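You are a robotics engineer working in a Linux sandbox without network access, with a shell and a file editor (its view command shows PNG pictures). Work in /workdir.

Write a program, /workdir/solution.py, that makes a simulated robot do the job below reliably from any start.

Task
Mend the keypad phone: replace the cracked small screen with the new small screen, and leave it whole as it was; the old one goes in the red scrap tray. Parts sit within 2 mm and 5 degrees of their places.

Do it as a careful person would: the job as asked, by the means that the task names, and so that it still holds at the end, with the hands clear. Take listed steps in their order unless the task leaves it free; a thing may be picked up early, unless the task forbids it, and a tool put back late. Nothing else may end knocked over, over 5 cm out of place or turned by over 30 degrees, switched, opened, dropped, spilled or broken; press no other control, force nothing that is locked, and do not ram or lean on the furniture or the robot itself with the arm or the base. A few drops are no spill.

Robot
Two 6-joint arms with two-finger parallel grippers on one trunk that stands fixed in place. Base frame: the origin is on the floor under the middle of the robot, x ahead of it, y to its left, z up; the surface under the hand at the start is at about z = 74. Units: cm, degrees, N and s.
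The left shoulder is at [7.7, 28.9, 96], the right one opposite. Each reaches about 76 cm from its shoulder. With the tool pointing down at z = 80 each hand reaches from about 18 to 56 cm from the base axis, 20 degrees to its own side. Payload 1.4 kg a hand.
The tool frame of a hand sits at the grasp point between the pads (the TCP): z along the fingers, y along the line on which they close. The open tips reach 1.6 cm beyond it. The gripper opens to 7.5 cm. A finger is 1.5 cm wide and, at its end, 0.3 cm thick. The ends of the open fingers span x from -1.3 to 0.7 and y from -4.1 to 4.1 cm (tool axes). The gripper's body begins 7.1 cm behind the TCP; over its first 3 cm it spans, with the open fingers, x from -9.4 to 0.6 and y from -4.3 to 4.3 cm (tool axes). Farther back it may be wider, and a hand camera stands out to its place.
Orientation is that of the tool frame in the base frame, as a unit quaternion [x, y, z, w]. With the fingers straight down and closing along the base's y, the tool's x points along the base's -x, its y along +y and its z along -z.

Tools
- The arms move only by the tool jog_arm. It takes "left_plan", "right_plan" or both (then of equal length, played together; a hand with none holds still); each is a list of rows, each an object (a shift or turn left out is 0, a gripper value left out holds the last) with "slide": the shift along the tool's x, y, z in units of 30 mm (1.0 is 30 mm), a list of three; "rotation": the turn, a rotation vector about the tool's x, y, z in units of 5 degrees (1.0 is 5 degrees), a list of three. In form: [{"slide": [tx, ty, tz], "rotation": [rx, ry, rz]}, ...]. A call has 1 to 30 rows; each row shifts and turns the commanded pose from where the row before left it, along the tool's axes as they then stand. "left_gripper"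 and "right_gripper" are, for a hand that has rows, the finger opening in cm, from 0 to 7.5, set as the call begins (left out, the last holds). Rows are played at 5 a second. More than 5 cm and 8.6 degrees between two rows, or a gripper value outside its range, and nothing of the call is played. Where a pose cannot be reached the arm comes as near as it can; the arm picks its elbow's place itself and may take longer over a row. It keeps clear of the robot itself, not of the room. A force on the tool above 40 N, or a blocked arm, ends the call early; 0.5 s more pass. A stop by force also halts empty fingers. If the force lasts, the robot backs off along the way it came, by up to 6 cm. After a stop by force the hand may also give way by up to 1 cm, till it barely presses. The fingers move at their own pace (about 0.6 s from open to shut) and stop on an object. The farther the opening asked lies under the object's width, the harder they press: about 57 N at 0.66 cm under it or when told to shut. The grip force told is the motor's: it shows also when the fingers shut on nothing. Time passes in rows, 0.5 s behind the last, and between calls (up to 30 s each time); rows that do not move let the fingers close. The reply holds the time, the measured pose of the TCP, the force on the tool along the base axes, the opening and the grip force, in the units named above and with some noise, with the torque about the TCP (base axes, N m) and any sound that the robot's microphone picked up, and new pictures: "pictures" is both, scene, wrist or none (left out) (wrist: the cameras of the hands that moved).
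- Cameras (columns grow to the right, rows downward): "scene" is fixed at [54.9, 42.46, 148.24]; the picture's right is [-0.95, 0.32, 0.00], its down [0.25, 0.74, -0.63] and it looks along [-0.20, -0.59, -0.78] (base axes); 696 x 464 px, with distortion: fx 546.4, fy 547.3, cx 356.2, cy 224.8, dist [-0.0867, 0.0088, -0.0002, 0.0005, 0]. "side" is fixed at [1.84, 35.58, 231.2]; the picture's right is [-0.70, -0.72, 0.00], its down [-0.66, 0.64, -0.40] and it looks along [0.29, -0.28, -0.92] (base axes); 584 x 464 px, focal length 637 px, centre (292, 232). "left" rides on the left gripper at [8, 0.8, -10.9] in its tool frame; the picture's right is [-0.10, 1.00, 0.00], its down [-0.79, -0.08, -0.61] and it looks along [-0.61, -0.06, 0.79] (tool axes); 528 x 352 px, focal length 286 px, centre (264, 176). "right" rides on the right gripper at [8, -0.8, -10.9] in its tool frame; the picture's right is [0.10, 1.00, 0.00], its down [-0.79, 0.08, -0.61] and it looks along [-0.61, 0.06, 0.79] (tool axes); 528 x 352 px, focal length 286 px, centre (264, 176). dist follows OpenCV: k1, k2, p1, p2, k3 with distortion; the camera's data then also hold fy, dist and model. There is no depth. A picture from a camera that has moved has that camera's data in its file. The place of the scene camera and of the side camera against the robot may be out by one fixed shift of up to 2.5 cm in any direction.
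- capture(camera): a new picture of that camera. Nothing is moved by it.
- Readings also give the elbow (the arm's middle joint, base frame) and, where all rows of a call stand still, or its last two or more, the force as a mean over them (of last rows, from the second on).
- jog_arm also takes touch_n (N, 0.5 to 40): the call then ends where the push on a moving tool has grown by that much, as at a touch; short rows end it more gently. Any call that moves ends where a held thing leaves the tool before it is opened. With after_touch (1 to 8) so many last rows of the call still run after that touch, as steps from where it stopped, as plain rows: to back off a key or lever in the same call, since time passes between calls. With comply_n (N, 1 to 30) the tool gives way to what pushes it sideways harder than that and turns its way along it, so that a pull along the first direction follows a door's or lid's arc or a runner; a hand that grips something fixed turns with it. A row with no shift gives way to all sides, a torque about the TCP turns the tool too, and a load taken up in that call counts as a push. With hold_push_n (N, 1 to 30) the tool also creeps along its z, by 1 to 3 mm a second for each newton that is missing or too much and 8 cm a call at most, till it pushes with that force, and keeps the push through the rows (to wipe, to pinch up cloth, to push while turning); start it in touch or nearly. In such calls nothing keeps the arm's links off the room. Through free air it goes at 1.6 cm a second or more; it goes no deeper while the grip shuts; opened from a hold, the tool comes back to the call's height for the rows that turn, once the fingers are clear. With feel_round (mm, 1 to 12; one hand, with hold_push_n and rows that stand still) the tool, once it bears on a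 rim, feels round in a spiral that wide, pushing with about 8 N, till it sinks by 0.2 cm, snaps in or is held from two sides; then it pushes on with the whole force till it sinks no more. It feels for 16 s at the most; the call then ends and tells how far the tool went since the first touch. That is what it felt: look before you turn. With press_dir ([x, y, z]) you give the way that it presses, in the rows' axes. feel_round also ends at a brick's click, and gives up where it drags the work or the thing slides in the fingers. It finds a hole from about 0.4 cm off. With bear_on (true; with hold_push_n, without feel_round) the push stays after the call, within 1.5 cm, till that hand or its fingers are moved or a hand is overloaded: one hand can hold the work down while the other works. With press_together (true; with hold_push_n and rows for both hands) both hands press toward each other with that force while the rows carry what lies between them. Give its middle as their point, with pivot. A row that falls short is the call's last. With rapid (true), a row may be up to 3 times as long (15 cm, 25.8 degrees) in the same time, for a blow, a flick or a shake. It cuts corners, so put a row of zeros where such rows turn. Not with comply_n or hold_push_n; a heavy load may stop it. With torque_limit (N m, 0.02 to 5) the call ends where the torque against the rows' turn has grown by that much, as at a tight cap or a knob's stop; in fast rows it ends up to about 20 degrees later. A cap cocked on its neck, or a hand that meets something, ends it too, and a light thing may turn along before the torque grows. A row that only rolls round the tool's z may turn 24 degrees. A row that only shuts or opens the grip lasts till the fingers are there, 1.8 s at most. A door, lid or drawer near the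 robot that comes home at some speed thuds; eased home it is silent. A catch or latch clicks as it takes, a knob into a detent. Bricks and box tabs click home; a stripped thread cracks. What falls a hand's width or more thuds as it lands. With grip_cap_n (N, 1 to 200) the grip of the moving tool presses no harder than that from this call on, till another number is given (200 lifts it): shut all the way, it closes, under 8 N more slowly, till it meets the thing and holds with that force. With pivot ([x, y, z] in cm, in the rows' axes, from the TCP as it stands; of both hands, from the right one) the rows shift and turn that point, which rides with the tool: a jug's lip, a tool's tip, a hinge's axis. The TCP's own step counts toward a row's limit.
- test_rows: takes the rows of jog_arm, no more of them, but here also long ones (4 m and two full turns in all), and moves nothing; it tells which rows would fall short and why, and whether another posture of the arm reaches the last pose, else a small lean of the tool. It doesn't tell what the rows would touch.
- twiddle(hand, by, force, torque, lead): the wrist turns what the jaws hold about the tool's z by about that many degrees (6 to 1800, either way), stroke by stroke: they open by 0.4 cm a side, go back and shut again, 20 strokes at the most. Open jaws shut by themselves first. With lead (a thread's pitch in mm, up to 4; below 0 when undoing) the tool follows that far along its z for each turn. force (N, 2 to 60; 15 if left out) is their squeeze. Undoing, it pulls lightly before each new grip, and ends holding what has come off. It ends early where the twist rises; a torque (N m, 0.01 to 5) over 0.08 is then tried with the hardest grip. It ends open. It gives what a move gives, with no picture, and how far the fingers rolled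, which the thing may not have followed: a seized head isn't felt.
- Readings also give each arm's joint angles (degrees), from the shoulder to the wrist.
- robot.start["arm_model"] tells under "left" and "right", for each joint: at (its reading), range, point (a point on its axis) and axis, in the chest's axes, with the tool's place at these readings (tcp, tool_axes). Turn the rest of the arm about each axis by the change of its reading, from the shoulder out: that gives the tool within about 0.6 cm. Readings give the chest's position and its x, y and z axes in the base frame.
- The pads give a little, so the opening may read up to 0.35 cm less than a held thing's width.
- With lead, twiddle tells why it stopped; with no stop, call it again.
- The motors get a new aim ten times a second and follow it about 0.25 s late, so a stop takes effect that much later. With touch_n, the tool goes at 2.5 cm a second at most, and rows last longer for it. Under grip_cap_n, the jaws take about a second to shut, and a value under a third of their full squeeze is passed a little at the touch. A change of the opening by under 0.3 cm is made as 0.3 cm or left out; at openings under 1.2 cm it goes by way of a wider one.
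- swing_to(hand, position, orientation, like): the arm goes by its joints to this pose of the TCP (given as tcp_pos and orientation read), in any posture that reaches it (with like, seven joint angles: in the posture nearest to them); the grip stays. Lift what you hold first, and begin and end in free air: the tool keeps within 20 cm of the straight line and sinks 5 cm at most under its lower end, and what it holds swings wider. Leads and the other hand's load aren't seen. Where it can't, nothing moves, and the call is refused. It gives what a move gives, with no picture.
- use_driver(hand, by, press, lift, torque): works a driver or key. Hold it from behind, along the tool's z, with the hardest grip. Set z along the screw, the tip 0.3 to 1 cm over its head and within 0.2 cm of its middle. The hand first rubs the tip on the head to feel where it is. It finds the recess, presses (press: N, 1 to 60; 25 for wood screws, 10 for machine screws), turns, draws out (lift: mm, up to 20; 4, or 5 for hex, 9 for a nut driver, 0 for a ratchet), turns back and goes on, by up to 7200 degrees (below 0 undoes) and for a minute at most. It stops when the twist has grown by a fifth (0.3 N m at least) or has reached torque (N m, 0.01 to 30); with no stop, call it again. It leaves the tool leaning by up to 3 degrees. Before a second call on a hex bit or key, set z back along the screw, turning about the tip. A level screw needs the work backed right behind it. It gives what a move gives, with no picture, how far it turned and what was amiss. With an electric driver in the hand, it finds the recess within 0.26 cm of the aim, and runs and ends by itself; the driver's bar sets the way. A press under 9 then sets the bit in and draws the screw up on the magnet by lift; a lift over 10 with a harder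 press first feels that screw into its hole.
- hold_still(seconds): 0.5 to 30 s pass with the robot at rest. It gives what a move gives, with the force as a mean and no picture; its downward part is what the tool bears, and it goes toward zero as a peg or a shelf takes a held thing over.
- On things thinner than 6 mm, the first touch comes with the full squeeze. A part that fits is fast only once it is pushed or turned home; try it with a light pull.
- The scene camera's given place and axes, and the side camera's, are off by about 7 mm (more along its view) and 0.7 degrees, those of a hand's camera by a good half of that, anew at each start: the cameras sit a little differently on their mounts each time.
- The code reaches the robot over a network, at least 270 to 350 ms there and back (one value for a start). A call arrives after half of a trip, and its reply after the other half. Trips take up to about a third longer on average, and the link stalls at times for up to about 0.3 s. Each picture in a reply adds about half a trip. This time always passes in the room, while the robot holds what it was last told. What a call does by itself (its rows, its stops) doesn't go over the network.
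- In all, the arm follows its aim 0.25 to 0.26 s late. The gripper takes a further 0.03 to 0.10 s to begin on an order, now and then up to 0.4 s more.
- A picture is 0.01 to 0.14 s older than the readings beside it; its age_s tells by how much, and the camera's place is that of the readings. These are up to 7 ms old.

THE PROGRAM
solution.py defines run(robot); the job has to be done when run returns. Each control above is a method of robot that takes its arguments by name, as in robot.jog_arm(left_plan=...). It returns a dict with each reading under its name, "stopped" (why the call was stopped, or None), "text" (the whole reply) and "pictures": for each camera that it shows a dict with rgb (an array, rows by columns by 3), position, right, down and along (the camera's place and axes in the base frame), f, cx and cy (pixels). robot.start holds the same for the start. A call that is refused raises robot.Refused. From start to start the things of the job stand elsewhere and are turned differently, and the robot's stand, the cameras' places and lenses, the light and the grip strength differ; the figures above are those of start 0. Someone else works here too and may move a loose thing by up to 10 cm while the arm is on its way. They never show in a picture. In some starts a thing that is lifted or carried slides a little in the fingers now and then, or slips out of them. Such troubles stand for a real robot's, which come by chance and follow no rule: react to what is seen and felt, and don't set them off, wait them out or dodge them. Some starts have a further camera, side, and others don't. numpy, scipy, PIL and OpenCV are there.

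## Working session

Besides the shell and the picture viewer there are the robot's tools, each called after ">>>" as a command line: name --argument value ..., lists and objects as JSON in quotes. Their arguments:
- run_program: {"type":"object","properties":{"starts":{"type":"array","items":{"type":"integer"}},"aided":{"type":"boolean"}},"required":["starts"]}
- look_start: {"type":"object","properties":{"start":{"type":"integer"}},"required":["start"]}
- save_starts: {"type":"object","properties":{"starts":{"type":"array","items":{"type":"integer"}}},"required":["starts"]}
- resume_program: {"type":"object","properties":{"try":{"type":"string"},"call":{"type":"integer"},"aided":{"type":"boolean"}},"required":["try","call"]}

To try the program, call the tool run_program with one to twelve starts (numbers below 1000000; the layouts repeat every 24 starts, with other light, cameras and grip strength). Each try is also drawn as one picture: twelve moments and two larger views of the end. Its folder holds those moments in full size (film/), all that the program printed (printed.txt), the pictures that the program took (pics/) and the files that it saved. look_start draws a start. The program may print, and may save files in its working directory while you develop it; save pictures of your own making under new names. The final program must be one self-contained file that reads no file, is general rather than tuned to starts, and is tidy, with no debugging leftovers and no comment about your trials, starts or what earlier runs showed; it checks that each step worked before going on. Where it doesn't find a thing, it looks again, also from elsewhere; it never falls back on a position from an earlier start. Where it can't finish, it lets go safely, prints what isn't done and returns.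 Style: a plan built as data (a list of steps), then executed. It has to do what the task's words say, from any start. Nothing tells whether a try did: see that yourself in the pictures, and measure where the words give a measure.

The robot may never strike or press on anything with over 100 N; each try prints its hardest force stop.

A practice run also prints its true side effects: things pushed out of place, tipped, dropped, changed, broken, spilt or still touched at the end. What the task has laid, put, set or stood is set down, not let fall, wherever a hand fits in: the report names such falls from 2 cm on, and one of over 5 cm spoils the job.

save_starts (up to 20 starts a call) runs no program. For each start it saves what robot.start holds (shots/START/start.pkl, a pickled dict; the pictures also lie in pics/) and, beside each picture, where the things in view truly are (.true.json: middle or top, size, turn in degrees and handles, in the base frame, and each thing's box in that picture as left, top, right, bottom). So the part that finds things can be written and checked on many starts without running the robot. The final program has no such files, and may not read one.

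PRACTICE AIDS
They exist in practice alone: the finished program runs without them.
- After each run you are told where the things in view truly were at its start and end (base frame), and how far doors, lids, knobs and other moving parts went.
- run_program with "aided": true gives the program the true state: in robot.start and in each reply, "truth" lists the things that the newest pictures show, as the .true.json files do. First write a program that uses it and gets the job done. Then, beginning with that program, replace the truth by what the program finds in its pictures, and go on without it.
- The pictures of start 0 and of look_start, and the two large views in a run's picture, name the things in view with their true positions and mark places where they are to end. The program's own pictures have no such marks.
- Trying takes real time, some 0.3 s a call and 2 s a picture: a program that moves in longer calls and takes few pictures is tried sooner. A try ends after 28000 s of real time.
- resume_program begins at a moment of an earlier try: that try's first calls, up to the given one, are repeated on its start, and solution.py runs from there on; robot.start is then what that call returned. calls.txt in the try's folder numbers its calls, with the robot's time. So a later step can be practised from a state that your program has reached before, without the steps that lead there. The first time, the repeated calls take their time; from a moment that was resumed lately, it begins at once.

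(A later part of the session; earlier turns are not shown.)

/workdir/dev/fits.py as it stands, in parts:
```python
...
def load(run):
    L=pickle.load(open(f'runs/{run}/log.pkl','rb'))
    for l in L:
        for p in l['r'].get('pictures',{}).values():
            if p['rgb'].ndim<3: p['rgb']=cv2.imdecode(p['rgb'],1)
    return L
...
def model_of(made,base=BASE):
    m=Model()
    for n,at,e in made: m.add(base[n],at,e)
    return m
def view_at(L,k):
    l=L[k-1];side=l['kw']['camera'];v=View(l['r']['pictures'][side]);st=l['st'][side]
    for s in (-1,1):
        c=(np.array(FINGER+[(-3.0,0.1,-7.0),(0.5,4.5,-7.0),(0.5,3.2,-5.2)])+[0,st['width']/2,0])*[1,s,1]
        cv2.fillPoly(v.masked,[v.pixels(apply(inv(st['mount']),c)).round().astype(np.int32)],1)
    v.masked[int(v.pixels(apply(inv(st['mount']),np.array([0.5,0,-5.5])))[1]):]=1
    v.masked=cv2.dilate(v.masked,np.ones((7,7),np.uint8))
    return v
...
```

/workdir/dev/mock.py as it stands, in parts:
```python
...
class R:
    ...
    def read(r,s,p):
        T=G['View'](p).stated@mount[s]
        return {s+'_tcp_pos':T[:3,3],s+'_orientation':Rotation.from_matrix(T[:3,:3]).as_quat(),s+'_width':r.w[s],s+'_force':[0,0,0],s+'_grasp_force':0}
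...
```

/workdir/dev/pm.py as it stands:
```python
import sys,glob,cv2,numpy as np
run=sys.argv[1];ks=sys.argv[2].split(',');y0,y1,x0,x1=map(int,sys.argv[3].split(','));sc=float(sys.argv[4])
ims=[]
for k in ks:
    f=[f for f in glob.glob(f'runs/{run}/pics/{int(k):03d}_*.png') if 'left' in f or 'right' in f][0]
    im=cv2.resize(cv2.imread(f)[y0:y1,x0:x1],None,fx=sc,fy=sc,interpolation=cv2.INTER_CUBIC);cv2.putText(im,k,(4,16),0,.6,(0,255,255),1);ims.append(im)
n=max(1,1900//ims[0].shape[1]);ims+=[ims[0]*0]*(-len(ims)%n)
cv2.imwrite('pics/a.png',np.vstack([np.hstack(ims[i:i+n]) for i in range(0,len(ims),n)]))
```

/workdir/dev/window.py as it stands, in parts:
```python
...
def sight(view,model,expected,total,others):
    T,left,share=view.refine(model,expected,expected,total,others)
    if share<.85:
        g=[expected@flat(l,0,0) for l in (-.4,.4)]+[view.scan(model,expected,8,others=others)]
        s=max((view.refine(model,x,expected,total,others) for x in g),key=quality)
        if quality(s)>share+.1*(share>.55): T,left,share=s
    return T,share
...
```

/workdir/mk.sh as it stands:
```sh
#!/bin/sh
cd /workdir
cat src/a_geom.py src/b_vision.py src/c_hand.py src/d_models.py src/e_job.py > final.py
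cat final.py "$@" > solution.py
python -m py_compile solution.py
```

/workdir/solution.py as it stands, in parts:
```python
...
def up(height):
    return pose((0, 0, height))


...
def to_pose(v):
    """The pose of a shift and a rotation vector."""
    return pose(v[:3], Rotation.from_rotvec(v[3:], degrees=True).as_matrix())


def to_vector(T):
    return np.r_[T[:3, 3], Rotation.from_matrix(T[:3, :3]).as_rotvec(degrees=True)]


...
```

```bash
cd /workdir; for r in runs/052_*; do echo "$r: $(sed -n '/== insert .* cover/,/== fit cover/p' $r/trace.txt | grep 'see phone' | sed -E 's/#[0-9]+ see phone ([0-9.]+) .*cover \[ *(\S+) +(\S+) +(\S+).*/\1(\2,\3,\4)/' | cut -c1-24| tr '\n' ' ')"; done; grep -B3 -A8 "TROUBLE" runs/052_start254/trace.txt | cut -c1-160; grep -B3 -A6 "TROUBLE" runs/052_start262/trace.txt | cut -c1-160
```

```text
runs/052_start150: 0.84(-1.16,5.48,2.01) 0.44(0.35,0.14,1.66) 0.99(-0.09,0.02,0.82) 0.97(-0.11,0.01,0.64) 0.96(-0.11,0.01,0.64) 0.97(0.01,0.07,0.69) 0.94(0.04,-0.01,0.1) #201 see phone 0.97   
runs/052_start207: 0.90(-1.19,5.35,1.84) 0.94(0.47,0.28,1.85) 0.99(-0.05,0.08,0.68) 0.96(-0.07,0.04,0.61) 0.99(0.07,-0.06,0.65) 0.99(0.08,-0.06,0.64) 0.99(-0.14,0.,0.47) 0.97(-0.12,0.06,0.53) 0.97(0.02,-0.02,0.11) #211 see phone 0.98   
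runs/052_start231: 0.86(-1.39,5.46,1.78) 0.38(0.46,0.4,1.9) 0.95(-0.1,0.08,0.72) 0.95(-0.12,-0.01,0.7) 0.97(-0.01,-0.06,0.74) 0.99(0.,-0.01,0.1) #205 see phone 0.96   
runs/052_start254: 0.91(-1.31,5.35,1.69) 0.99(0.24,0.09,1.9) 1.00(-0.02,-0.06,0.69) 1.00(0.01,-0.03,0.1) #215 see phone 0.99   
runs/052_start260: 0.88(-1.06,-5.57,1.86) 0.98(0.04,-0.13,1.76) 0.99(-0.08,0.04,0.69) 0.98(-0.07,0.04,0.57) 0.99(-0.07,0.04,0.56) 0.99(-0.06,0.05,0.57) 0.99(-0.03,0.08,0.61) 0.97(-0.03,-0.04,0.6) 0.98(0.02,-0.03,0.12) #188 see phone 0.98   
runs/052_start261: 0.91(-1.23,5.15,1.88) 0.92(0.15,0.29,1.82) 0.78(-0.03,0.01,0.71) 0.82(-0.02,-0.01,0.1) #322 see phone 0.96   
runs/052_start262: 0.87(-1.1,-5.52,1.69) 1.00(0.05,-0.11,1.68) 0.97(-0.14,0.04,0.63) 0.97(-0.12,0.05,0.55) 0.98(0.03,0.01,0.67) 0.98(0.01,-0.01,0.11) #180 see phone 0.99   
runs/052_start263: 0.92(-1.23,5.16,2.) 0.78(0.12,0.18,1.71) 0.98(-0.16,0.09,0.39) 0.95(-0.04,-0.17,0.67) 0.96(-0.05,-0.14,0.66) 0.99(-0.08,-0.,0.57) 1.00(0.09,-0.06,0.76) 0.98(-0.,-0.01,0.69) 0.99(0.04,0.,0.11) #241 see phone 0.98   
#92 see cracked screen 1.00 tip [-1.05 -1.3   6.53 -0.01  0.21 41.83] at [36.33 -0.93 74.17 -0.   -0.    1.8 ] 
#92 identify cracked screen 1.0 need 0.8
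#94 see cracked screen 0.25 tip [ 0.   -0.13  3.8   0.4   0.05  0.46] at [36.33 -0.93 74.17 -0.   -0.    1.8 ] 
#94 !!TROUBLE the cracked screen is not where it was
#94 == find cracked screen right
#96 spot right cracked screen [ 65.25 -12.    77.5    6.  ]
#98 spot right cracked screen [ 55.25  -1.    77.5  -90.  ]
#98 see cracked screen 0.23 tip [ 13.2    3.65   5.11   0.18  -0.36 107.42] at [ 55.25  -1.    77.5    0.     0.   -90.  ] 
#98 identify cracked screen False need 0.8
#98 spot right cracked screen [ 55.25  -1.    77.5  -90.  ]
#100 spot right cracked screen [ 51.75   1.25  76.5  -90.  ]
#100 see cracked screen 0.39 tip [  4.86  -0.11   9.8    0.06   0.2  120.48] at [ 51.75   1.25  76.5    0.     0.   -90.  ] 
#104 see new screen 1.00 tip [-0.98 -1.49  6.49 -0.09  0.05 44.78] at [35.45  0.03 74.44  0.    0.    0.98] 
#104 identify new screen 1.0 need 0.8
#106 see new screen 0.19 tip [ 0.01  0.08  3.66  0.24 -0.06  0.26] at [35.45  0.03 74.44  0.    0.    0.98] 
#106 !!TROUBLE the new screen is not where it was
#106 == find new screen right
#108 spot right new screen [38.    5.75 74.    0.  ]
#110 spot right new screen [37.25  4.75 75.2   0.  ]
#110 see new screen 1.00 tip [-0.54 -1.37  6.32 -0.53  0.1  47.43] at [37.49  5.37 74.61  0.5  -0.17  0.83] 
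#110   framed 1.00
#110 see new screen 1.00 tip [-0.53 -1.38  6.27 -0.31 -0.17 47.38] at [37.45  5.26 74.57  0.    0.    0.98] 
```

```bash
cd /workdir; ./mk.sh; grep -n -B4 "^# -----" solution.py | grep -c . ; python -m pycodestyle --max-line-length=120 solution.py 2>&1 | head; python -m pyflakes solution.py 2>&1 | head -3; python - <<'E'
import re
s=open('/workdir/solution.py').read()
print([len(m[1]) for m in re.finditer(r'(\n+)# -------',s)])
E
for n in 034 035 036 037 039 040 044 050 052; do ls -d runs/${n}_* ; done 2>/dev/null | wc -l; for n in 034 035 036 037 039 040 044 050 052; do cat runs/${n}_*/printed.txt; done 2>/dev/null | sed -E 's/row [0-9]+//; s/(left|right) hand/hand/g' | cut -c1-130 | sort | uniq -c | sort -rn | head -30
cat > /tmp/w3.py <<'E'
exec(open('dev/window.py').read().split("def one(run)")[0])
def one(run):
    L=load(run);out=[];rng=np.random.default_rng(1)
    for k,l in enumerate(L,1):
        fs=[f for f in l['fits'] if f['made'][0][0]=='phone' and f['others'] and f['others'][0][0][0][0] in ('carrier','new screen')]
        if not fs: continue
        f=max(fs,key=lambda f:f['share']); n=f['others'][0][0][0][0]
        Tc=f['others'][0][1]; rel=to_vector(inv(f['T']@up(2.5))@Tc)
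        if abs(rel[1])>1.5 or f['share']<.88 or n=='new screen' and rel[0]<1: continue
        v=view_at(L,k);m=model_of(f['made']);o=model_of(f['others'][0][0]);r=[]
        for d in [0,-.3,.3,-.6,.6]:
            T,s=sight(v,m,f['T']@to_pose(np.r_[d,rng.normal(0,.15)*(d!=0),rng.normal(0,.05)*(d!=0),0,0,0]),D,[(o,Tc)])
            r.append(np.r_[to_vector(inv(f['T'])@T),s])
        out.append((run,k,rel[2],np.array(r),n))
    return out
if __name__=='__main__':
    runs=[p.split('/')[1] for p in sorted(glob.glob('runs/0[45]*/log.pkl'))][-36:]
    with Pool(2) as p: R=sum(p.map(one,runs),[])
    pickle.dump(R,open('/tmp/w3.pkl','wb'))
    np.set_printoptions(precision=2,suppress=True,linewidth=160)
    for n in 'carrier','new screen':
      for lo,hi in ((-1,.2),(.2,.8),(.8,3)):
        a=np.array([r[3] for r in R if lo<=r[2]<hi and r[4]==n])
        ok=a[...,6]>.55; good=np.abs(a[...,0]-a[:,:1,0])<.1
        print(n,lo,hi,len(a),'wrong',(ok&~good).mean(0),'refused',(~ok).mean(0))
E
OMP_NUM_THREADS=1 OPENBLAS_NUM_THREADS=1 python /tmp/w3.py
```

```text
29
python3.13: No module named pycodestyle
python3.13: No module named pyflakes
[2, 3, 3, 3, 4]
77
     75 The phone is mended.
     11 fit the new screen: the new screen is not where it was
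      7 put the cover back: the hand was stopped: out of reach
      7 put the cover back: the cover is not where it was
      7 put the carrier and the keypad back: the carrier is not where it was
      3 take the carrier off with the keypad on it: the hand was stopped: stopped in  (hand): the held thing left the tool; the commanded 
      3 put the cracked screen in the scrap tray: the cracked screen is not where it was
      2 put the cover back: the phone is not where it was
      2 put the carrier and the keypad back: the carrier does not sit right
      1 take the cover off: the cover is not where it was
      1 put the carrier back: the hand was stopped: stopped in  (hand): the held thing left the tool; the commanded pose is now the measur
      1 put the carrier and the keypad back: the hand was stopped: stopped in  (hand): the held thing left the tool; the commanded pose is
      1 Not done: put the cover back; press the cover home; see that the cracked screen is still in the scrap tray
      1 Not done: put the carrier and the keypad back; put the cover back; press the cover home; see that the cracked screen is still in t
carrier -1 0.2 42 wrong [0.   0.   0.   0.   0.02] refused [0.   0.   0.   0.05 0.  ]
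carrier 0.2 0.8 84 wrong [0. 0. 0. 0. 0.] refused [0.   0.   0.   0.02 0.  ]
carrier 0.8 3 32 wrong [0. 0. 0. 0. 0.] refused [0. 0. 0. 0. 0.]
new screen -1 0.2 77 wrong [0. 0. 0. 0. 0.] refused [0. 0. 0. 0. 0.]
new screen 0.2 0.8 121 wrong [0. 0. 0. 0. 0.] refused [0. 0. 0. 0. 0.]
new screen 0.8 3 34 wrong [0. 0. 0. 0. 0.] refused [0. 0. 0. 0. 0.]
```

```bash
cd /workdir; python - <<'E'
s=open('src/d_models.py').read().rstrip('\n')+'\n\n'
open('src/d_models.py','w').write(s)
j=open('src/e_job.py').read(); print(repr(j[:12]))
open('src/e_job.py','w').write('\n'+j.lstrip('\n'))
E
./mk.sh; python -c "
import re
s=open('/workdir/solution.py').read()
print([len(m[1]) for m in re.finditer(r'(\n+)# -------',s)])"; cp -r src src_v052; ./mk.sh dev/spy.py dev/drop.py
```

```text
'\n\n# --------'
[2, 3, 3, 3, 3]
```

>>> run_program --starts '[0,13,15,19]' --aided true

```text
start 0: the program ran to its end; ended at 444 s after 294 calls; force stops 0; side effects: none; picture: runs/053_start0/film.png
truly, at the start (base frame, cm): new small screen middle [45.9, 14.4, 75.3], turned -119.0 degrees; steel carrier middle [51.0, -6.0, 76.9], turned -90.0 degrees; keypad middle [48.4, -6.0, 77.4], turned -90.0 degrees; keypad phone body middle [51.0, -6.0, 76.3], turned -90.0 degrees; blue phone cover middle [51.0, -6.0, 77.0], turned -90.0 degrees; cracked small screen middle [53.6, -6.0, 76.8], turned -90.0 degrees; red scrap tray top [51.7, -27.1, 74.4], turned -114.0 degrees; blue parts tray middle [45.9, 14.4, 74.5], turned -119.0 degrees; red scrap tray middle [51.7, -27.1, 74.5], turned -114.0 degrees; phone clamp middle [51.0, -6.0, 75.2], turned -90.0 degrees
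truly, at the end (base frame, cm): new small screen middle [53.6, -6.0, 76.8], turned -90.0 degrees; steel carrier middle [51.0, -6.0, 76.9], turned -90.0 degrees; keypad middle [48.4, -6.0, 77.4], turned -90.0 degrees; keypad phone body middle [51.0, -6.0, 76.3], turned -90.0 degrees; blue phone cover middle [51.0, -6.0, 77.0], turned -90.0 degrees; cracked small screen middle [51.8, -27.3, 74.6], turned -85.0 degrees; red scrap tray top [51.7, -27.1, 74.4], turned -114.0 degrees; blue parts tray middle [45.9, 14.4, 74.5], turned -119.0 degrees; red scrap tray middle [51.7, -27.1, 74.5], turned -114.0 degrees; phone clamp middle [51.0, -6.0, 75.2], turned -90.0 degrees
fit the new screen: the new screen is not where it was
injected drop 2 0.35
put the carrier back: dropped
The phone is mended.

start 13: the program ran to its end; ended at 437 s after 315 calls; force stops 0; side effects: none; picture: runs/053_start13/film.png
truly, at the start (base frame, cm): new small screen middle [51.3, 19.2, 75.3], turned -65.0 degrees; steel carrier middle [51.0, -6.0, 76.9], turned -90.0 degrees; keypad middle [48.4, -6.0, 77.4], turned -90.0 degrees; keypad phone body middle [51.0, -6.0, 76.3], turned -90.0 degrees; blue phone cover middle [51.0, -6.0, 77.0], turned -90.0 degrees; cracked small screen middle [53.6, -6.0, 76.8], turned -90.0 degrees; red scrap tray top [49.8, -26.9, 74.4], turned -109.0 degrees; phone clamp middle [51.0, -6.0, 75.2], turned -90.0 degrees; red scrap tray middle [49.8, -26.9, 74.5], turned -109.0 degrees; blue parts tray middle [51.3, 19.2, 74.5], turned -65.0 degrees
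truly, at the end (base frame, cm): new small screen middle [53.6, -6.0, 76.8], turned -90.0 degrees; steel carrier middle [51.0, -6.0, 76.9], turned -90.0 degrees; keypad middle [48.4, -6.1, 77.4], turned -90.0 degrees; keypad phone body middle [51.0, -6.0, 76.3], turned -90.0 degrees; blue phone cover middle [51.0, -6.0, 77.0], turned -90.0 degrees; cracked small screen middle [49.9, -26.9, 74.6], turned -87.0 degrees; red scrap tray top [49.8, -26.9, 74.4], turned -109.0 degrees; red scrap tray middle [49.8, -26.9, 74.5], turned -109.0 degrees; blue parts tray middle [51.3, 19.2, 74.5], turned -65.0 degrees; phone clamp middle [51.0, -6.0, 75.2], turned -90.0 degrees
injected drop 1 0.37
take the carrier off with the keypad on it: dropped
The phone is mended.

start 15: the program ran to its end; ended at 384 s after 260 calls; force stops 0; side effects: none; picture: runs/053_start15/film.png
truly, at the start (base frame, cm): new small screen middle [50.4, 33.0, 75.3], turned -94.0 degrees; steel carrier middle [56.0, 14.0, 76.9], turned -90.0 degrees; keypad middle [53.4, 14.0, 77.4], turned -90.0 degrees; keypad phone body middle [56.0, 14.0, 76.3], turned -90.0 degrees; blue phone cover middle [56.0, 14.0, 77.0], turned -90.0 degrees; cracked small screen middle [58.6, 14.0, 76.8], turned -90.0 degrees; red scrap tray top [51.2, -8.2, 74.4], turned -73.0 degrees; blue parts tray middle [50.4, 33.0, 74.5], turned -94.0 degrees; phone clamp middle [56.0, 14.0, 75.2], turned -90.0 degrees; red scrap tray middle [51.2, -8.2, 74.5], turned -73.0 degrees
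truly, at the end (base frame, cm): new small screen middle [58.6, 14.0, 76.8], turned -90.0 degrees; steel carrier middle [56.0, 14.0, 76.9], turned -90.0 degrees; keypad middle [53.4, 14.0, 77.4], turned -90.0 degrees; keypad phone body middle [56.0, 14.0, 76.3], turned -90.0 degrees; blue phone cover middle [56.0, 14.0, 77.0], turned -90.0 degrees; cracked small screen middle [51.2, -8.3, 74.6], turned -66.0 degrees; red scrap tray top [51.2, -8.2, 74.4], turned -73.0 degrees; blue parts tray middle [50.4, 33.0, 74.5], turned -94.0 degrees; red scrap tray middle [51.2, -8.2, 74.5], turned -73.0 degrees; phone clamp middle [56.0, 14.0, 75.2], turned -90.0 degrees
injected drop 1 0.57
take the carrier off with the keypad on it: dropped
The phone is mended.

start 19: the program ran to its end; ended at 484 s after 328 calls; force stops 0; side effects: none; picture: runs/053_start19/film.png
truly, at the start (base frame, cm): new small screen middle [44.9, 39.1, 75.3], turned -118.0 degrees; steel carrier middle [51.0, 14.0, 76.9], turned -90.0 degrees; keypad middle [48.4, 14.0, 77.4], turned -90.0 degrees; keypad phone body middle [51.0, 14.0, 76.3], turned -90.0 degrees; blue phone cover middle [51.0, 14.0, 77.0], turned -90.0 degrees; cracked small screen middle [53.6, 14.0, 76.8], turned -90.0 degrees; red scrap tray top [54.5, -3.9, 74.4], turned -82.0 degrees; blue parts tray middle [44.9, 39.1, 74.5], turned -118.0 degrees; phone clamp middle [51.0, 14.0, 75.2], turned -90.0 degrees; red scrap tray middle [54.5, -3.9, 74.5], turned -82.0 degrees; keypad phone leaflet middle [78.1, 21.2, 87.3], turned -88.0 degrees
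truly, at the end (base frame, cm): new small screen middle [53.6, 14.0, 76.8], turned -90.0 degrees; steel carrier middle [51.0, 14.0, 76.9], turned -90.0 degrees; keypad middle [48.4, 14.0, 77.4], turned -90.0 degrees; keypad phone body middle [51.0, 14.0, 76.3], turned -90.0 degrees; blue phone cover middle [51.0, 14.0, 77.0], turned -90.0 degrees; cracked small screen middle [54.6, -4.0, 74.6], turned -66.0 degrees; red scrap tray top [54.5, -3.9, 74.4], turned -82.0 degrees; blue parts tray middle [44.9, 39.1, 74.5], turned -118.0 degrees; phone clamp middle [51.0, 14.0, 75.2], turned -90.0 degrees; red scrap tray middle [54.5, -3.9, 74.5], turned -82.0 degrees
put the cracked screen in the scrap tray: the cracked screen is not where it was
injected drop 2 0.33
put the carrier back: dropped
The phone is mended.
```

```bash
cd /workdir; ./mk.sh; cmp final.py solution.py && echo clean; awk 'length>120' solution.py | wc -l; grep -nE "truth|open\(|pickle|imwrite|print\(" solution.py; md5sum solution.py; cp solution.py final_v054.py
```

```text
clean
0
1180:            print(f"{title}: {trouble}")
1189:    print("Not done: " + "; ".join(title for title, *_ in steps) if steps else "The phone is mended.")
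34f901f62923ef2d7abbeb49a16806fe  solution.py
```

>>> run_program --starts '[264,265,266,267,268,269,270,271,272,273,274,275]'

```text
start 264: the program ran to its end; ended at 314 s after 206 calls; force stops 0; side effects: none; picture: runs/054_start264/film.png
truly, at the start (base frame, cm): new small screen middle [45.9, 14.4, 75.3], turned -119.0 degrees; steel carrier middle [51.0, -6.0, 76.9], turned -90.0 degrees; keypad middle [48.4, -6.0, 77.4], turned -90.0 degrees; keypad phone body middle [51.0, -6.0, 76.3], turned -90.0 degrees; blue phone cover middle [51.0, -6.0, 77.0], turned -90.0 degrees; cracked small screen middle [53.6, -6.0, 76.8], turned -90.0 degrees; red scrap tray top [51.7, -27.1, 74.4], turned -114.0 degrees; red scrap tray middle [51.7, -27.1, 74.5], turned -114.0 degrees; blue parts tray middle [45.9, 14.4, 74.5], turned -119.0 degrees; phone clamp middle [51.0, -6.0, 75.2], turned -90.0 degrees
truly, at the end (base frame, cm): new small screen middle [53.6, -6.0, 76.8], turned -90.0 degrees; steel carrier middle [51.0, -6.0, 76.9], turned -90.0 degrees; keypad middle [48.4, -6.0, 77.4], turned -90.0 degrees; keypad phone body middle [51.0, -6.0, 76.3], turned -90.0 degrees; blue phone cover middle [51.0, -6.0, 77.0], turned -90.0 degrees; cracked small screen middle [51.7, -27.3, 74.6], turned -85.0 degrees; red scrap tray top [51.7, -27.1, 74.4], turned -114.0 degrees; blue parts tray middle [45.9, 14.4, 74.5], turned -119.0 degrees; red scrap tray middle [51.7, -27.1, 74.5], turned -114.0 degrees; phone clamp middle [51.0, -6.0, 75.2], turned -90.0 degrees
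The phone is mended.

start 265: the program ran to its end; ended at 344 s after 222 calls; force stops 0; side effects: none; picture: runs/054_start265/film.png
truly, at the start (base frame, cm): new small screen middle [45.0, 26.5, 75.3], turned -55.0 degrees; steel carrier middle [51.0, 4.0, 76.9], turned -90.0 degrees; keypad middle [48.4, 4.0, 77.4], turned -90.0 degrees; keypad phone body middle [51.0, 4.0, 76.3], turned -90.0 degrees; blue phone cover middle [51.0, 4.0, 77.0], turned -90.0 degrees; cracked small screen middle [53.6, 4.0, 76.8], turned -90.0 degrees; red scrap tray top [49.3, -20.8, 74.4], turned -79.0 degrees; blue parts tray middle [45.0, 26.5, 74.5], turned -55.0 degrees; red scrap tray middle [49.3, -20.8, 74.5], turned -79.0 degrees; phone clamp middle [51.0, 4.0, 75.2], turned -90.0 degrees
truly, at the end (base frame, cm): new small screen middle [53.6, 4.0, 76.8], turned -90.0 degrees; steel carrier middle [51.0, 4.0, 76.9], turned -90.0 degrees; keypad middle [48.4, 4.0, 77.4], turned -90.0 degrees; keypad phone body middle [51.0, 4.0, 76.3], turned -90.0 degrees; blue phone cover middle [51.0, 4.0, 77.0], turned -90.0 degrees; cracked small screen middle [49.4, -21.1, 74.6], turned -79.0 degrees; red scrap tray top [49.3, -20.8, 74.4], turned -79.0 degrees; blue parts tray middle [45.0, 26.5, 74.5], turned -55.0 degrees; red scrap tray middle [49.3, -20.8, 74.5], turned -79.0 degrees; phone clamp middle [51.0, 4.0, 75.2], turned -90.0 degrees
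The phone is mended.

start 266: the program ran to its end; ended at 831 s after 603 calls; force stops 0; side effects: none; picture: runs/054_start266/film.png
truly, at the start (base frame, cm): new small screen middle [48.9, 16.2, 75.3], turned -94.0 degrees; steel carrier middle [51.0, -6.0, 76.9], turned -90.0 degrees; keypad middle [48.4, -6.0, 77.4], turned -90.0 degrees; keypad phone body middle [51.0, -6.0, 76.3], turned -90.0 degrees; blue phone cover middle [51.0, -6.0, 77.0], turned -90.0 degrees; cracked small screen middle [53.6, -6.0, 76.8], turned -90.0 degrees; red scrap tray top [50.2, -19.8, 74.4], turned -78.0 degrees; red scrap tray middle [50.2, -19.8, 74.5], turned -78.0 degrees; phone clamp middle [51.0, -6.0, 75.2], turned -90.0 degrees; blue parts tray middle [48.9, 16.2, 74.5], turned -94.0 degrees
truly, at the end (base frame, cm): new small screen middle [53.6, -6.0, 76.8], turned -90.0 degrees; steel carrier middle [51.0, -6.0, 76.9], turned -90.0 degrees; keypad middle [48.5, -6.0, 77.4], turned -90.0 degrees; keypad phone body middle [51.0, -6.0, 76.3], turned -90.0 degrees; blue phone cover middle [51.0, -6.0, 77.0], turned -90.0 degrees; cracked small screen middle [50.2, -19.9, 74.6], turned -77.0 degrees; red scrap tray top [50.2, -19.8, 74.4], turned -78.0 degrees; red scrap tray middle [50.2, -19.8, 74.5], turned -78.0 degrees; blue parts tray middle [48.9, 16.2, 74.5], turned -94.0 degrees; phone clamp middle [51.0, -6.0, 75.2], turned -90.0 degrees
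take the carrier off with the keypad on it: the keypad is not where it was
put the cracked screen in the scrap tray: the fingers do not get round the cracked screen
put the cracked screen in the scrap tray: the fingers do not get round the cracked screen
put the cracked screen in the scrap tray: the fingers do not get round the cracked screen
put the cracked screen in the scrap tray: the fingers do not get round the cracked screen
put the cracked screen in the scrap tray: the fingers do not get round the cracked screen
put the keypad back if it has come off the carrier: the keypad does not sit right
put the keypad back if it has come off the carrier: the keypad does not sit right
put the keypad back if it has come off the carrier: the keypad does not sit right
The phone is mended.

start 267: the program ran to its end; ended at 309 s after 211 calls; force stops 0; side effects: none; picture: runs/054_start267/film.png
truly, at the start (base frame, cm): new small screen middle [50.0, 12.0, 75.3], turned -100.0 degrees; steel carrier middle [51.0, -6.0, 76.9], turned -90.0 degrees; keypad middle [48.4, -6.0, 77.4], turned -90.0 degrees; keypad phone body middle [51.0, -6.0, 76.3], turned -90.0 degrees; blue phone cover middle [51.0, -6.0, 77.0], turned -90.0 degrees; cracked small screen middle [53.6, -6.0, 76.8], turned -90.0 degrees; red scrap tray top [55.5, -26.9, 74.4], turned -91.0 degrees; phone clamp middle [51.0, -6.0, 75.2], turned -90.0 degrees; red scrap tray middle [55.5, -26.9, 74.5], turned -91.0 degrees; blue parts tray middle [50.0, 12.0, 74.5], turned -100.0 degrees
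truly, at the end (base frame, cm): new small screen middle [53.6, -6.0, 76.8], turned -90.0 degrees; steel carrier middle [51.0, -6.0, 76.9], turned -90.0 degrees; keypad middle [48.4, -6.0, 77.4], turned -90.0 degrees; keypad phone body middle [51.0, -6.0, 76.3], turned -90.0 degrees; blue phone cover middle [51.0, -6.0, 77.0], turned -90.0 degrees; cracked small screen middle [55.7, -27.1, 74.6], turned -86.0 degrees; red scrap tray top [55.5, -26.9, 74.4], turned -91.0 degrees; blue parts tray middle [50.0, 12.0, 74.5], turned -100.0 degrees; red scrap tray middle [55.5, -26.9, 74.5], turned -91.0 degrees; phone clamp middle [51.0, -6.0, 75.2], turned -90.0 degrees
The phone is mended.

start 268: the program ran to its end; ended at 374 s after 245 calls; force stops 0; side effects: none; picture: runs/054_start268/film.png
truly, at the start (base frame, cm): new small screen middle [46.1, 28.2, 75.3], turned -105.0 degrees; steel carrier middle [51.0, 9.0, 76.9], turned -90.0 degrees; keypad middle [48.4, 9.0, 77.4], turned -90.0 degrees; keypad phone body middle [51.0, 9.0, 76.3], turned -90.0 degrees; blue phone cover middle [51.0, 9.0, 77.0], turned -90.0 degrees; cracked small screen middle [53.6, 9.0, 76.8], turned -90.0 degrees; red scrap tray top [52.9, -7.7, 74.4], turned -94.0 degrees; blue parts tray middle [46.1, 28.2, 74.5], turned -105.0 degrees; red scrap tray middle [52.9, -7.7, 74.5], turned -94.0 degrees; phone clamp middle [51.0, 9.0, 75.2], turned -90.0 degrees
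truly, at the end (base frame, cm): new small screen middle [53.6, 9.0, 76.8], turned -90.0 degrees; steel carrier middle [51.0, 9.0, 76.9], turned -90.0 degrees; keypad middle [48.4, 9.0, 77.4], turned -90.0 degrees; keypad phone body middle [51.0, 9.0, 76.3], turned -90.0 degrees; blue phone cover middle [51.0, 9.0, 77.0], turned -90.0 degrees; cracked small screen middle [52.9, -7.7, 74.6], turned -67.0 degrees; red scrap tray top [52.9, -7.7, 74.4], turned -94.0 degrees; blue parts tray middle [46.1, 28.2, 74.5], turned -105.0 degrees; phone clamp middle [51.0, 9.0, 75.2], turned -90.0 degrees; red scrap tray middle [52.9, -7.7, 74.5], turned -94.0 degrees
put the cover back: the cover is not where it was
The phone is mended.

start 269: the program ran to its end; ended at 367 s after 253 calls; force stops 0; side effects: none; picture: runs/054_start269/film.png
truly, at the start (base frame, cm): new small screen middle [48.8, 18.1, 75.3], turned -85.0 degrees; steel carrier middle [51.0, 4.0, 76.9], turned -90.0 degrees; keypad middle [48.4, 4.0, 77.4], turned -90.0 degrees; keypad phone body middle [51.0, 4.0, 76.3], turned -90.0 degrees; blue phone cover middle [51.0, 4.0, 77.0], turned -90.0 degrees; cracked small screen middle [53.6, 4.0, 76.8], turned -90.0 degrees; red scrap tray top [53.1, -16.7, 74.4], turned -80.0 degrees; red scrap tray middle [53.1, -16.7, 74.5], turned -80.0 degrees; blue parts tray middle [48.8, 18.1, 74.5], turned -85.0 degrees; phone clamp middle [51.0, 4.0, 75.2], turned -90.0 degrees
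truly, at the end (base frame, cm): new small screen middle [53.6, 4.0, 76.8], turned -90.0 degrees; steel carrier middle [51.0, 4.0, 76.9], turned -90.0 degrees; keypad middle [48.4, 4.1, 77.4], turned -90.0 degrees; keypad phone body middle [51.0, 4.0, 76.3], turned -90.0 degrees; blue phone cover middle [51.0, 4.0, 77.0], turned -90.0 degrees; cracked small screen middle [53.2, -16.8, 74.6], turned -75.0 degrees; red scrap tray top [53.1, -16.7, 74.4], turned -80.0 degrees; blue parts tray middle [48.8, 18.1, 74.5], turned -85.0 degrees; red scrap tray middle [53.1, -16.7, 74.5], turned -80.0 degrees; phone clamp middle [51.0, 4.0, 75.2], turned -90.0 degrees
put the cracked screen in the scrap tray: the cracked screen is not where it was
The phone is mended.

start 270: the program ran to its end; ended at 369 s after 239 calls; force stops 0; side effects: none; picture: runs/054_start270/film.png
truly, at the start (base frame, cm): new small screen middle [49.3, 38.7, 75.3], turned -103.0 degrees; keypad middle [48.4, 14.0, 77.4], turned -90.0 degrees; keypad phone body middle [51.0, 14.0, 76.3], turned -90.0 degrees; blue phone cover middle [51.0, 14.0, 77.0], turned -90.0 degrees; cracked small screen middle [53.6, 14.0, 76.8], turned -90.0 degrees; red scrap tray top [52.6, -8.9, 74.4], turned -114.0 degrees; blue parts tray middle [49.3, 38.7, 74.5], turned -103.0 degrees; red scrap tray middle [52.6, -8.9, 74.5], turned -114.0 degrees; phone clamp middle [51.0, 14.0, 75.2], turned -90.0 degrees
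truly, at the end (base frame, cm): new small screen middle [53.6, 14.0, 76.8], turned -90.0 degrees; steel carrier middle [51.0, 14.0, 76.9], turned -90.0 degrees; keypad middle [48.4, 14.1, 77.4], turned -90.0 degrees; keypad phone body middle [51.0, 14.0, 76.3], turned -90.0 degrees; blue phone cover middle [51.0, 14.0, 77.0], turned -90.0 degrees; cracked small screen middle [52.5, -9.0, 74.6], turned -64.0 degrees; red scrap tray top [52.6, -8.9, 74.4], turned -114.0 degrees; blue parts tray middle [49.3, 38.7, 74.5], turned -103.0 degrees; phone clamp middle [51.0, 14.0, 75.2], turned -90.0 degrees; red scrap tray middle [52.6, -8.9, 74.5], turned -114.0 degrees
put the cracked screen in the scrap tray: the cracked screen is not where it was
The phone is mended.

start 271: the program ran to its end; ended at 324 s after 219 calls; force stops 0; side effects: none; picture: runs/054_start271/film.png
truly, at the start (base frame, cm): new small screen middle [55.1, 19.2, 75.3], turned -103.0 degrees; steel carrier middle [51.0, 4.0, 76.9], turned -90.0 degrees; keypad middle [48.4, 4.0, 77.4], turned -90.0 degrees; keypad phone body middle [51.0, 4.0, 76.3], turned -90.0 degrees; blue phone cover middle [51.0, 4.0, 77.0], turned -90.0 degrees; cracked small screen middle [53.6, 4.0, 76.8], turned -90.0 degrees; red scrap tray top [50.2, -18.0, 74.4], turned -62.0 degrees; phone clamp middle [51.0, 4.0, 75.2], turned -90.0 degrees; blue parts tray middle [55.1, 19.2, 74.5], turned -103.0 degrees; red scrap tray middle [50.2, -18.0, 74.5], turned -62.0 degrees; keypad phone leaflet middle [74.9, 9.1, 87.3], turned -90.0 degrees
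truly, at the end (base frame, cm): new small screen middle [53.6, 4.0, 76.8], turned -90.0 degrees; steel carrier middle [51.0, 4.0, 76.9], turned -90.0 degrees; keypad middle [48.4, 4.0, 77.4], turned -90.0 degrees; keypad phone body middle [51.0, 4.0, 76.3], turned -90.0 degrees; blue phone cover middle [51.0, 4.0, 77.0], turned -90.0 degrees; cracked small screen middle [50.3, -18.1, 74.6], turned -76.0 degrees; red scrap tray top [50.2, -18.0, 74.4], turned -62.0 degrees; red scrap tray middle [50.2, -18.0, 74.5], turned -62.0 degrees; blue parts tray middle [55.1, 19.2, 74.5], turned -103.0 degrees; phone clamp middle [51.0, 4.0, 75.2], turned -90.0 degrees
The phone is mended.

start 272: the program ran to its end; ended at 332 s after 232 calls; force stops 0; side effects: none; picture: runs/054_start272/film.png
truly, at the start (base frame, cm): new small screen middle [49.8, 17.9, 75.3], turned -69.0 degrees; steel carrier middle [51.0, -6.0, 76.9], turned -90.0 degrees; keypad middle [48.4, -6.0, 77.4], turned -90.0 degrees; keypad phone body middle [51.0, -6.0, 76.3], turned -90.0 degrees; blue phone cover middle [51.0, -6.0, 77.0], turned -90.0 degrees; cracked small screen middle [53.6, -6.0, 76.8], turned -90.0 degrees; red scrap tray top [52.2, -25.2, 74.4], turned -119.0 degrees; red scrap tray middle [52.2, -25.2, 74.5], turned -119.0 degrees; blue parts tray middle [49.8, 17.9, 74.5], turned -69.0 degrees; phone clamp middle [51.0, -6.0, 75.2], turned -90.0 degrees
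truly, at the end (base frame, cm): new small screen middle [53.6, -6.0, 76.8], turned -90.0 degrees; steel carrier middle [51.0, -6.0, 76.9], turned -90.0 degrees; keypad middle [48.4, -6.0, 77.4], turned -90.0 degrees; keypad phone body middle [51.0, -6.0, 76.3], turned -90.0 degrees; blue phone cover middle [51.0, -6.0, 77.0], turned -90.0 degrees; cracked small screen middle [52.2, -25.4, 74.6], turned -86.0 degrees; red scrap tray top [52.2, -25.2, 74.4], turned -119.0 degrees; red scrap tray middle [52.2, -25.2, 74.5], turned -119.0 degrees; blue parts tray middle [49.8, 17.9, 74.5], turned -69.0 degrees; phone clamp middle [51.0, -6.0, 75.2], turned -90.0 degrees
The phone is mended.

start 273: the program ran to its end; ended at 318 s after 216 calls; force stops 0; side effects: none; picture: runs/054_start273/film.png
truly, at the start (base frame, cm): new small screen middle [49.4, 22.6, 75.3], turned -69.0 degrees; steel carrier middle [51.0, 4.0, 76.9], turned -90.0 degrees; keypad middle [48.4, 4.0, 77.4], turned -90.0 degrees; keypad phone body middle [51.0, 4.0, 76.3], turned -90.0 degrees; blue phone cover middle [51.0, 4.0, 77.0], turned -90.0 degrees; cracked small screen middle [53.6, 4.0, 76.8], turned -90.0 degrees; red scrap tray top [44.8, -17.0, 74.4], turned -57.0 degrees; red scrap tray middle [44.8, -17.0, 74.5], turned -57.0 degrees; blue parts tray middle [49.4, 22.6, 74.5], turned -69.0 degrees; phone clamp middle [51.0, 4.0, 75.2], turned -90.0 degrees
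truly, at the end (base frame, cm): new small screen middle [53.6, 4.0, 76.8], turned -90.0 degrees; steel carrier middle [51.0, 4.0, 76.9], turned -90.0 degrees; keypad middle [48.4, 3.9, 77.4], turned -90.0 degrees; keypad phone body middle [51.0, 4.0, 76.3], turned -90.0 degrees; blue phone cover middle [51.0, 4.0, 77.0], turned -90.0 degrees; cracked small screen middle [45.0, -17.1, 74.6], turned -71.0 degrees; red scrap tray top [44.8, -17.0, 74.4], turned -57.0 degrees; red scrap tray middle [44.8, -17.0, 74.5], turned -57.0 degrees; blue parts tray middle [49.4, 22.6, 74.5], turned -69.0 degrees; phone clamp middle [51.0, 4.0, 75.2], turned -90.0 degrees
The phone is mended.

start 274: the program ran to its end; ended at 338 s after 235 calls; force stops 0; side effects: none; picture: runs/054_start274/film.png
truly, at the start (base frame, cm): new small screen middle [53.6, 24.8, 75.3], turned -110.0 degrees; steel carrier middle [51.0, 9.0, 76.9], turned -90.0 degrees; keypad middle [48.4, 9.0, 77.4], turned -90.0 degrees; keypad phone body middle [51.0, 9.0, 76.3], turned -90.0 degrees; blue phone cover middle [51.0, 9.0, 77.0], turned -90.0 degrees; cracked small screen middle [53.6, 9.0, 76.8], turned -90.0 degrees; red scrap tray top [52.7, -14.4, 74.4], turned -61.0 degrees; blue parts tray middle [53.6, 24.8, 74.5], turned -110.0 degrees; phone clamp middle [51.0, 9.0, 75.2], turned -90.0 degrees; red scrap tray middle [52.7, -14.4, 74.5], turned -61.0 degrees
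truly, at the end (base frame, cm): new small screen middle [53.6, 9.0, 76.8], turned -90.0 degrees; steel carrier middle [51.0, 9.0, 76.9], turned -90.0 degrees; keypad middle [48.4, 9.0, 77.4], turned -90.0 degrees; keypad phone body middle [51.0, 9.0, 76.3], turned -90.0 degrees; blue phone cover middle [51.0, 9.0, 77.0], turned -90.0 degrees; cracked small screen middle [52.8, -14.5, 74.6], turned -73.0 degrees; red scrap tray top [52.7, -14.4, 74.4], turned -61.0 degrees; blue parts tray middle [53.6, 24.8, 74.5], turned -110.0 degrees; red scrap tray middle [52.7, -14.4, 74.5], turned -61.0 degrees; phone clamp middle [51.0, 9.0, 75.2], turned -90.0 degrees
The phone is mended.

start 275: the program ran to its end; ended at 316 s after 212 calls; force stops 0; side effects: none; picture: runs/054_start275/film.png
truly, at the start (base frame, cm): new small screen middle [56.6, 14.2, 75.3], turned -106.0 degrees; steel carrier middle [51.0, -6.0, 76.9], turned -90.0 degrees; keypad middle [48.4, -6.0, 77.4], turned -90.0 degrees; keypad phone body middle [51.0, -6.0, 76.3], turned -90.0 degrees; blue phone cover middle [51.0, -6.0, 77.0], turned -90.0 degrees; cracked small screen middle [53.6, -6.0, 76.8], turned -90.0 degrees; red scrap tray top [45.7, -20.4, 74.4], turned -83.0 degrees; blue parts tray middle [56.6, 14.2, 74.5], turned -106.0 degrees; red scrap tray middle [45.7, -20.4, 74.5], turned -83.0 degrees; phone clamp middle [51.0, -6.0, 75.2], turned -90.0 degrees
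truly, at the end (base frame, cm): new small screen middle [53.6, -6.0, 76.8], turned -90.0 degrees; steel carrier middle [51.0, -6.0, 76.9], turned -90.0 degrees; keypad middle [48.4, -5.9, 77.4], turned -90.0 degrees; keypad phone body middle [51.0, -6.0, 76.3], turned -90.0 degrees; blue phone cover middle [51.0, -6.0, 77.0], turned -90.0 degrees; cracked small screen middle [45.9, -20.4, 74.6], turned -77.0 degrees; red scrap tray top [45.7, -20.4, 74.4], turned -83.0 degrees; red scrap tray middle [45.7, -20.4, 74.5], turned -83.0 degrees; phone clamp middle [51.0, -6.0, 75.2], turned -90.0 degrees; blue parts tray middle [56.6, 14.2, 74.5], turned -106.0 degrees
The phone is mended.
```

```bash
cd /workdir; ls runs/054_start266/pics | grep -E "(left|right).png" | sed 's/.png//; s/_left/L/; s/_right/R/' | tr '\n' ' ' | cut -c1-1900; python dev/pm.py 054_start266 $(ls runs/054_start266/pics | grep -E "(left|right).png" | sed 's/_.*//' | awk '$1+0>=55 && $1+0<=150' | awk 'NR%2==0' | head -20 | sed 's/^0*//' | paste -sd,) 0,260,100,430 1.0
```

```text
000L 000R 003L 006L 008L 011L 015R 018R 020R 023R 025R 028R 030R 033R 035R 039R 042R 044R 050R 053R 056R 058R 060R 064R 067R 069R 075R 078R 081R 083R 086R 088R 090R 095R 100R 104R 106R 109R 114R 117R 119R 121R 123R 126R 128R 131R 133R 136R 139R 141R 143R 147R 149R 151R 153R 156R 158R 160R 163R 166R 168R 171R 173R 175R 179R 181R 183R 185R 187R 190R 192R 195R 197R 199R 203R 205R 207R 210R 212R 214R 217R 219R 221R 223R 226R 228R 231R 234R 236R 238R 241R 243R 246R 248R 250R 252R 254R 257R 259R 262R 265R 267R 269R 272R 274R 276R 279R 281R 283R 285R 288R 290R 292R 296R 298R 300R 302R 308R 310R 313L 315L 317L 320L 323L 325L 327L 332L 336R 338R 340R 342R 344R 347R 350R 352R 354R 356R 358R 363R 366R 368R 370R 372R 375R 377R 379R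 381R 383R 386R 388R 390R 392R 394R 396R 401R 403R 405R 408R 410R 413R 415R 417R 419R 421R 423R 425R 427R 430R 435R 437R 439R 441R 443R 446R 449R 451R 456R 458R 460R 462R 465R 467R 470R 472R 474R 476R 478R 483R 485R 487R 489R 491R 493R 497R 499R 501R 506R 508R 510R 512R 515R 517R 520R 522R 524R 526R 528R 530R 532R 534R 536R 538R 540R 545R 547R 550R 552R 554R 556R 558R 560R 563R 565R 567R 572R 574R 576R 579R 582R 584R 586R 588R 590R 592R 594R 596R 601R 603R 605R 607R 611R 613R 615R 617R 619R 621R 623R 625R 627R 632R 635R 637R 639R 645R 647R 649R 651R 653R 655R 
```

View /workdir/pics/a.png

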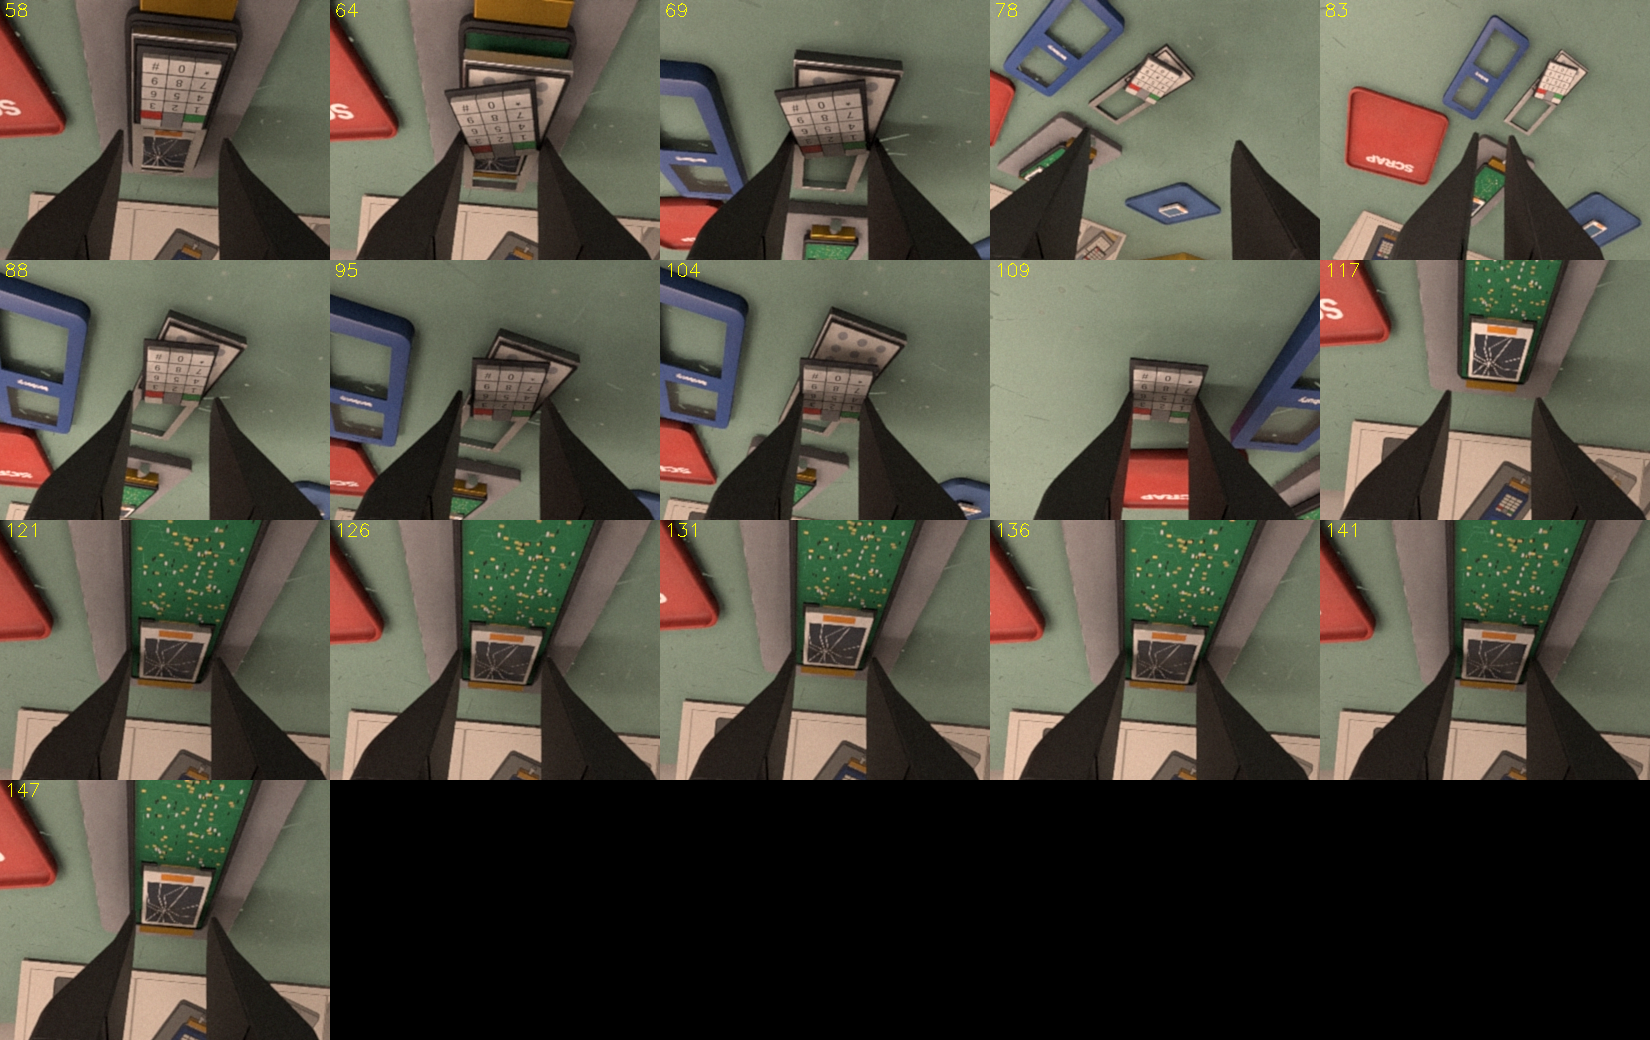

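```bash
cd /workdir; ./mk.sh dev/spy.py
```

```text
(no output)
```

>>> run_program --starts '[266]' --aided true

```text
start 266: the program ran to its end; ended at 355 s after 236 calls; force stops 0; side effects: none; picture: runs/055_start266/film.png
truly, at the start (base frame, cm): new small screen middle [48.9, 16.2, 75.3], turned -94.0 degrees; steel carrier middle [51.0, -6.0, 76.9], turned -90.0 degrees; keypad middle [48.4, -6.0, 77.4], turned -90.0 degrees; keypad phone body middle [51.0, -6.0, 76.3], turned -90.0 degrees; blue phone cover middle [51.0, -6.0, 77.0], turned -90.0 degrees; cracked small screen middle [53.6, -6.0, 76.8], turned -90.0 degrees; red scrap tray top [50.2, -19.8, 74.4], turned -78.0 degrees; red scrap tray middle [50.2, -19.8, 74.5], turned -78.0 degrees; phone clamp middle [51.0, -6.0, 75.2], turned -90.0 degrees; blue parts tray middle [48.9, 16.2, 74.5], turned -94.0 degrees
truly, at the end (base frame, cm): new small screen middle [53.6, -6.0, 76.8], turned -90.0 degrees; steel carrier middle [51.0, -6.0, 76.9], turned -90.0 degrees; keypad middle [48.4, -6.0, 77.4], turned -90.0 degrees; keypad phone body middle [51.0, -6.0, 76.3], turned -90.0 degrees; blue phone cover middle [51.0, -6.0, 77.0], turned -90.0 degrees; cracked small screen middle [50.4, -19.8, 74.6], turned -77.0 degrees; red scrap tray top [50.2, -19.8, 74.4], turned -78.0 degrees; red scrap tray middle [50.2, -19.8, 74.5], turned -78.0 degrees; blue parts tray middle [48.9, 16.2, 74.5], turned -94.0 degrees; phone clamp middle [51.0, -6.0, 75.2], turned -90.0 degrees
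fit the new screen: the new screen is not where it was
The phone is mended.
```

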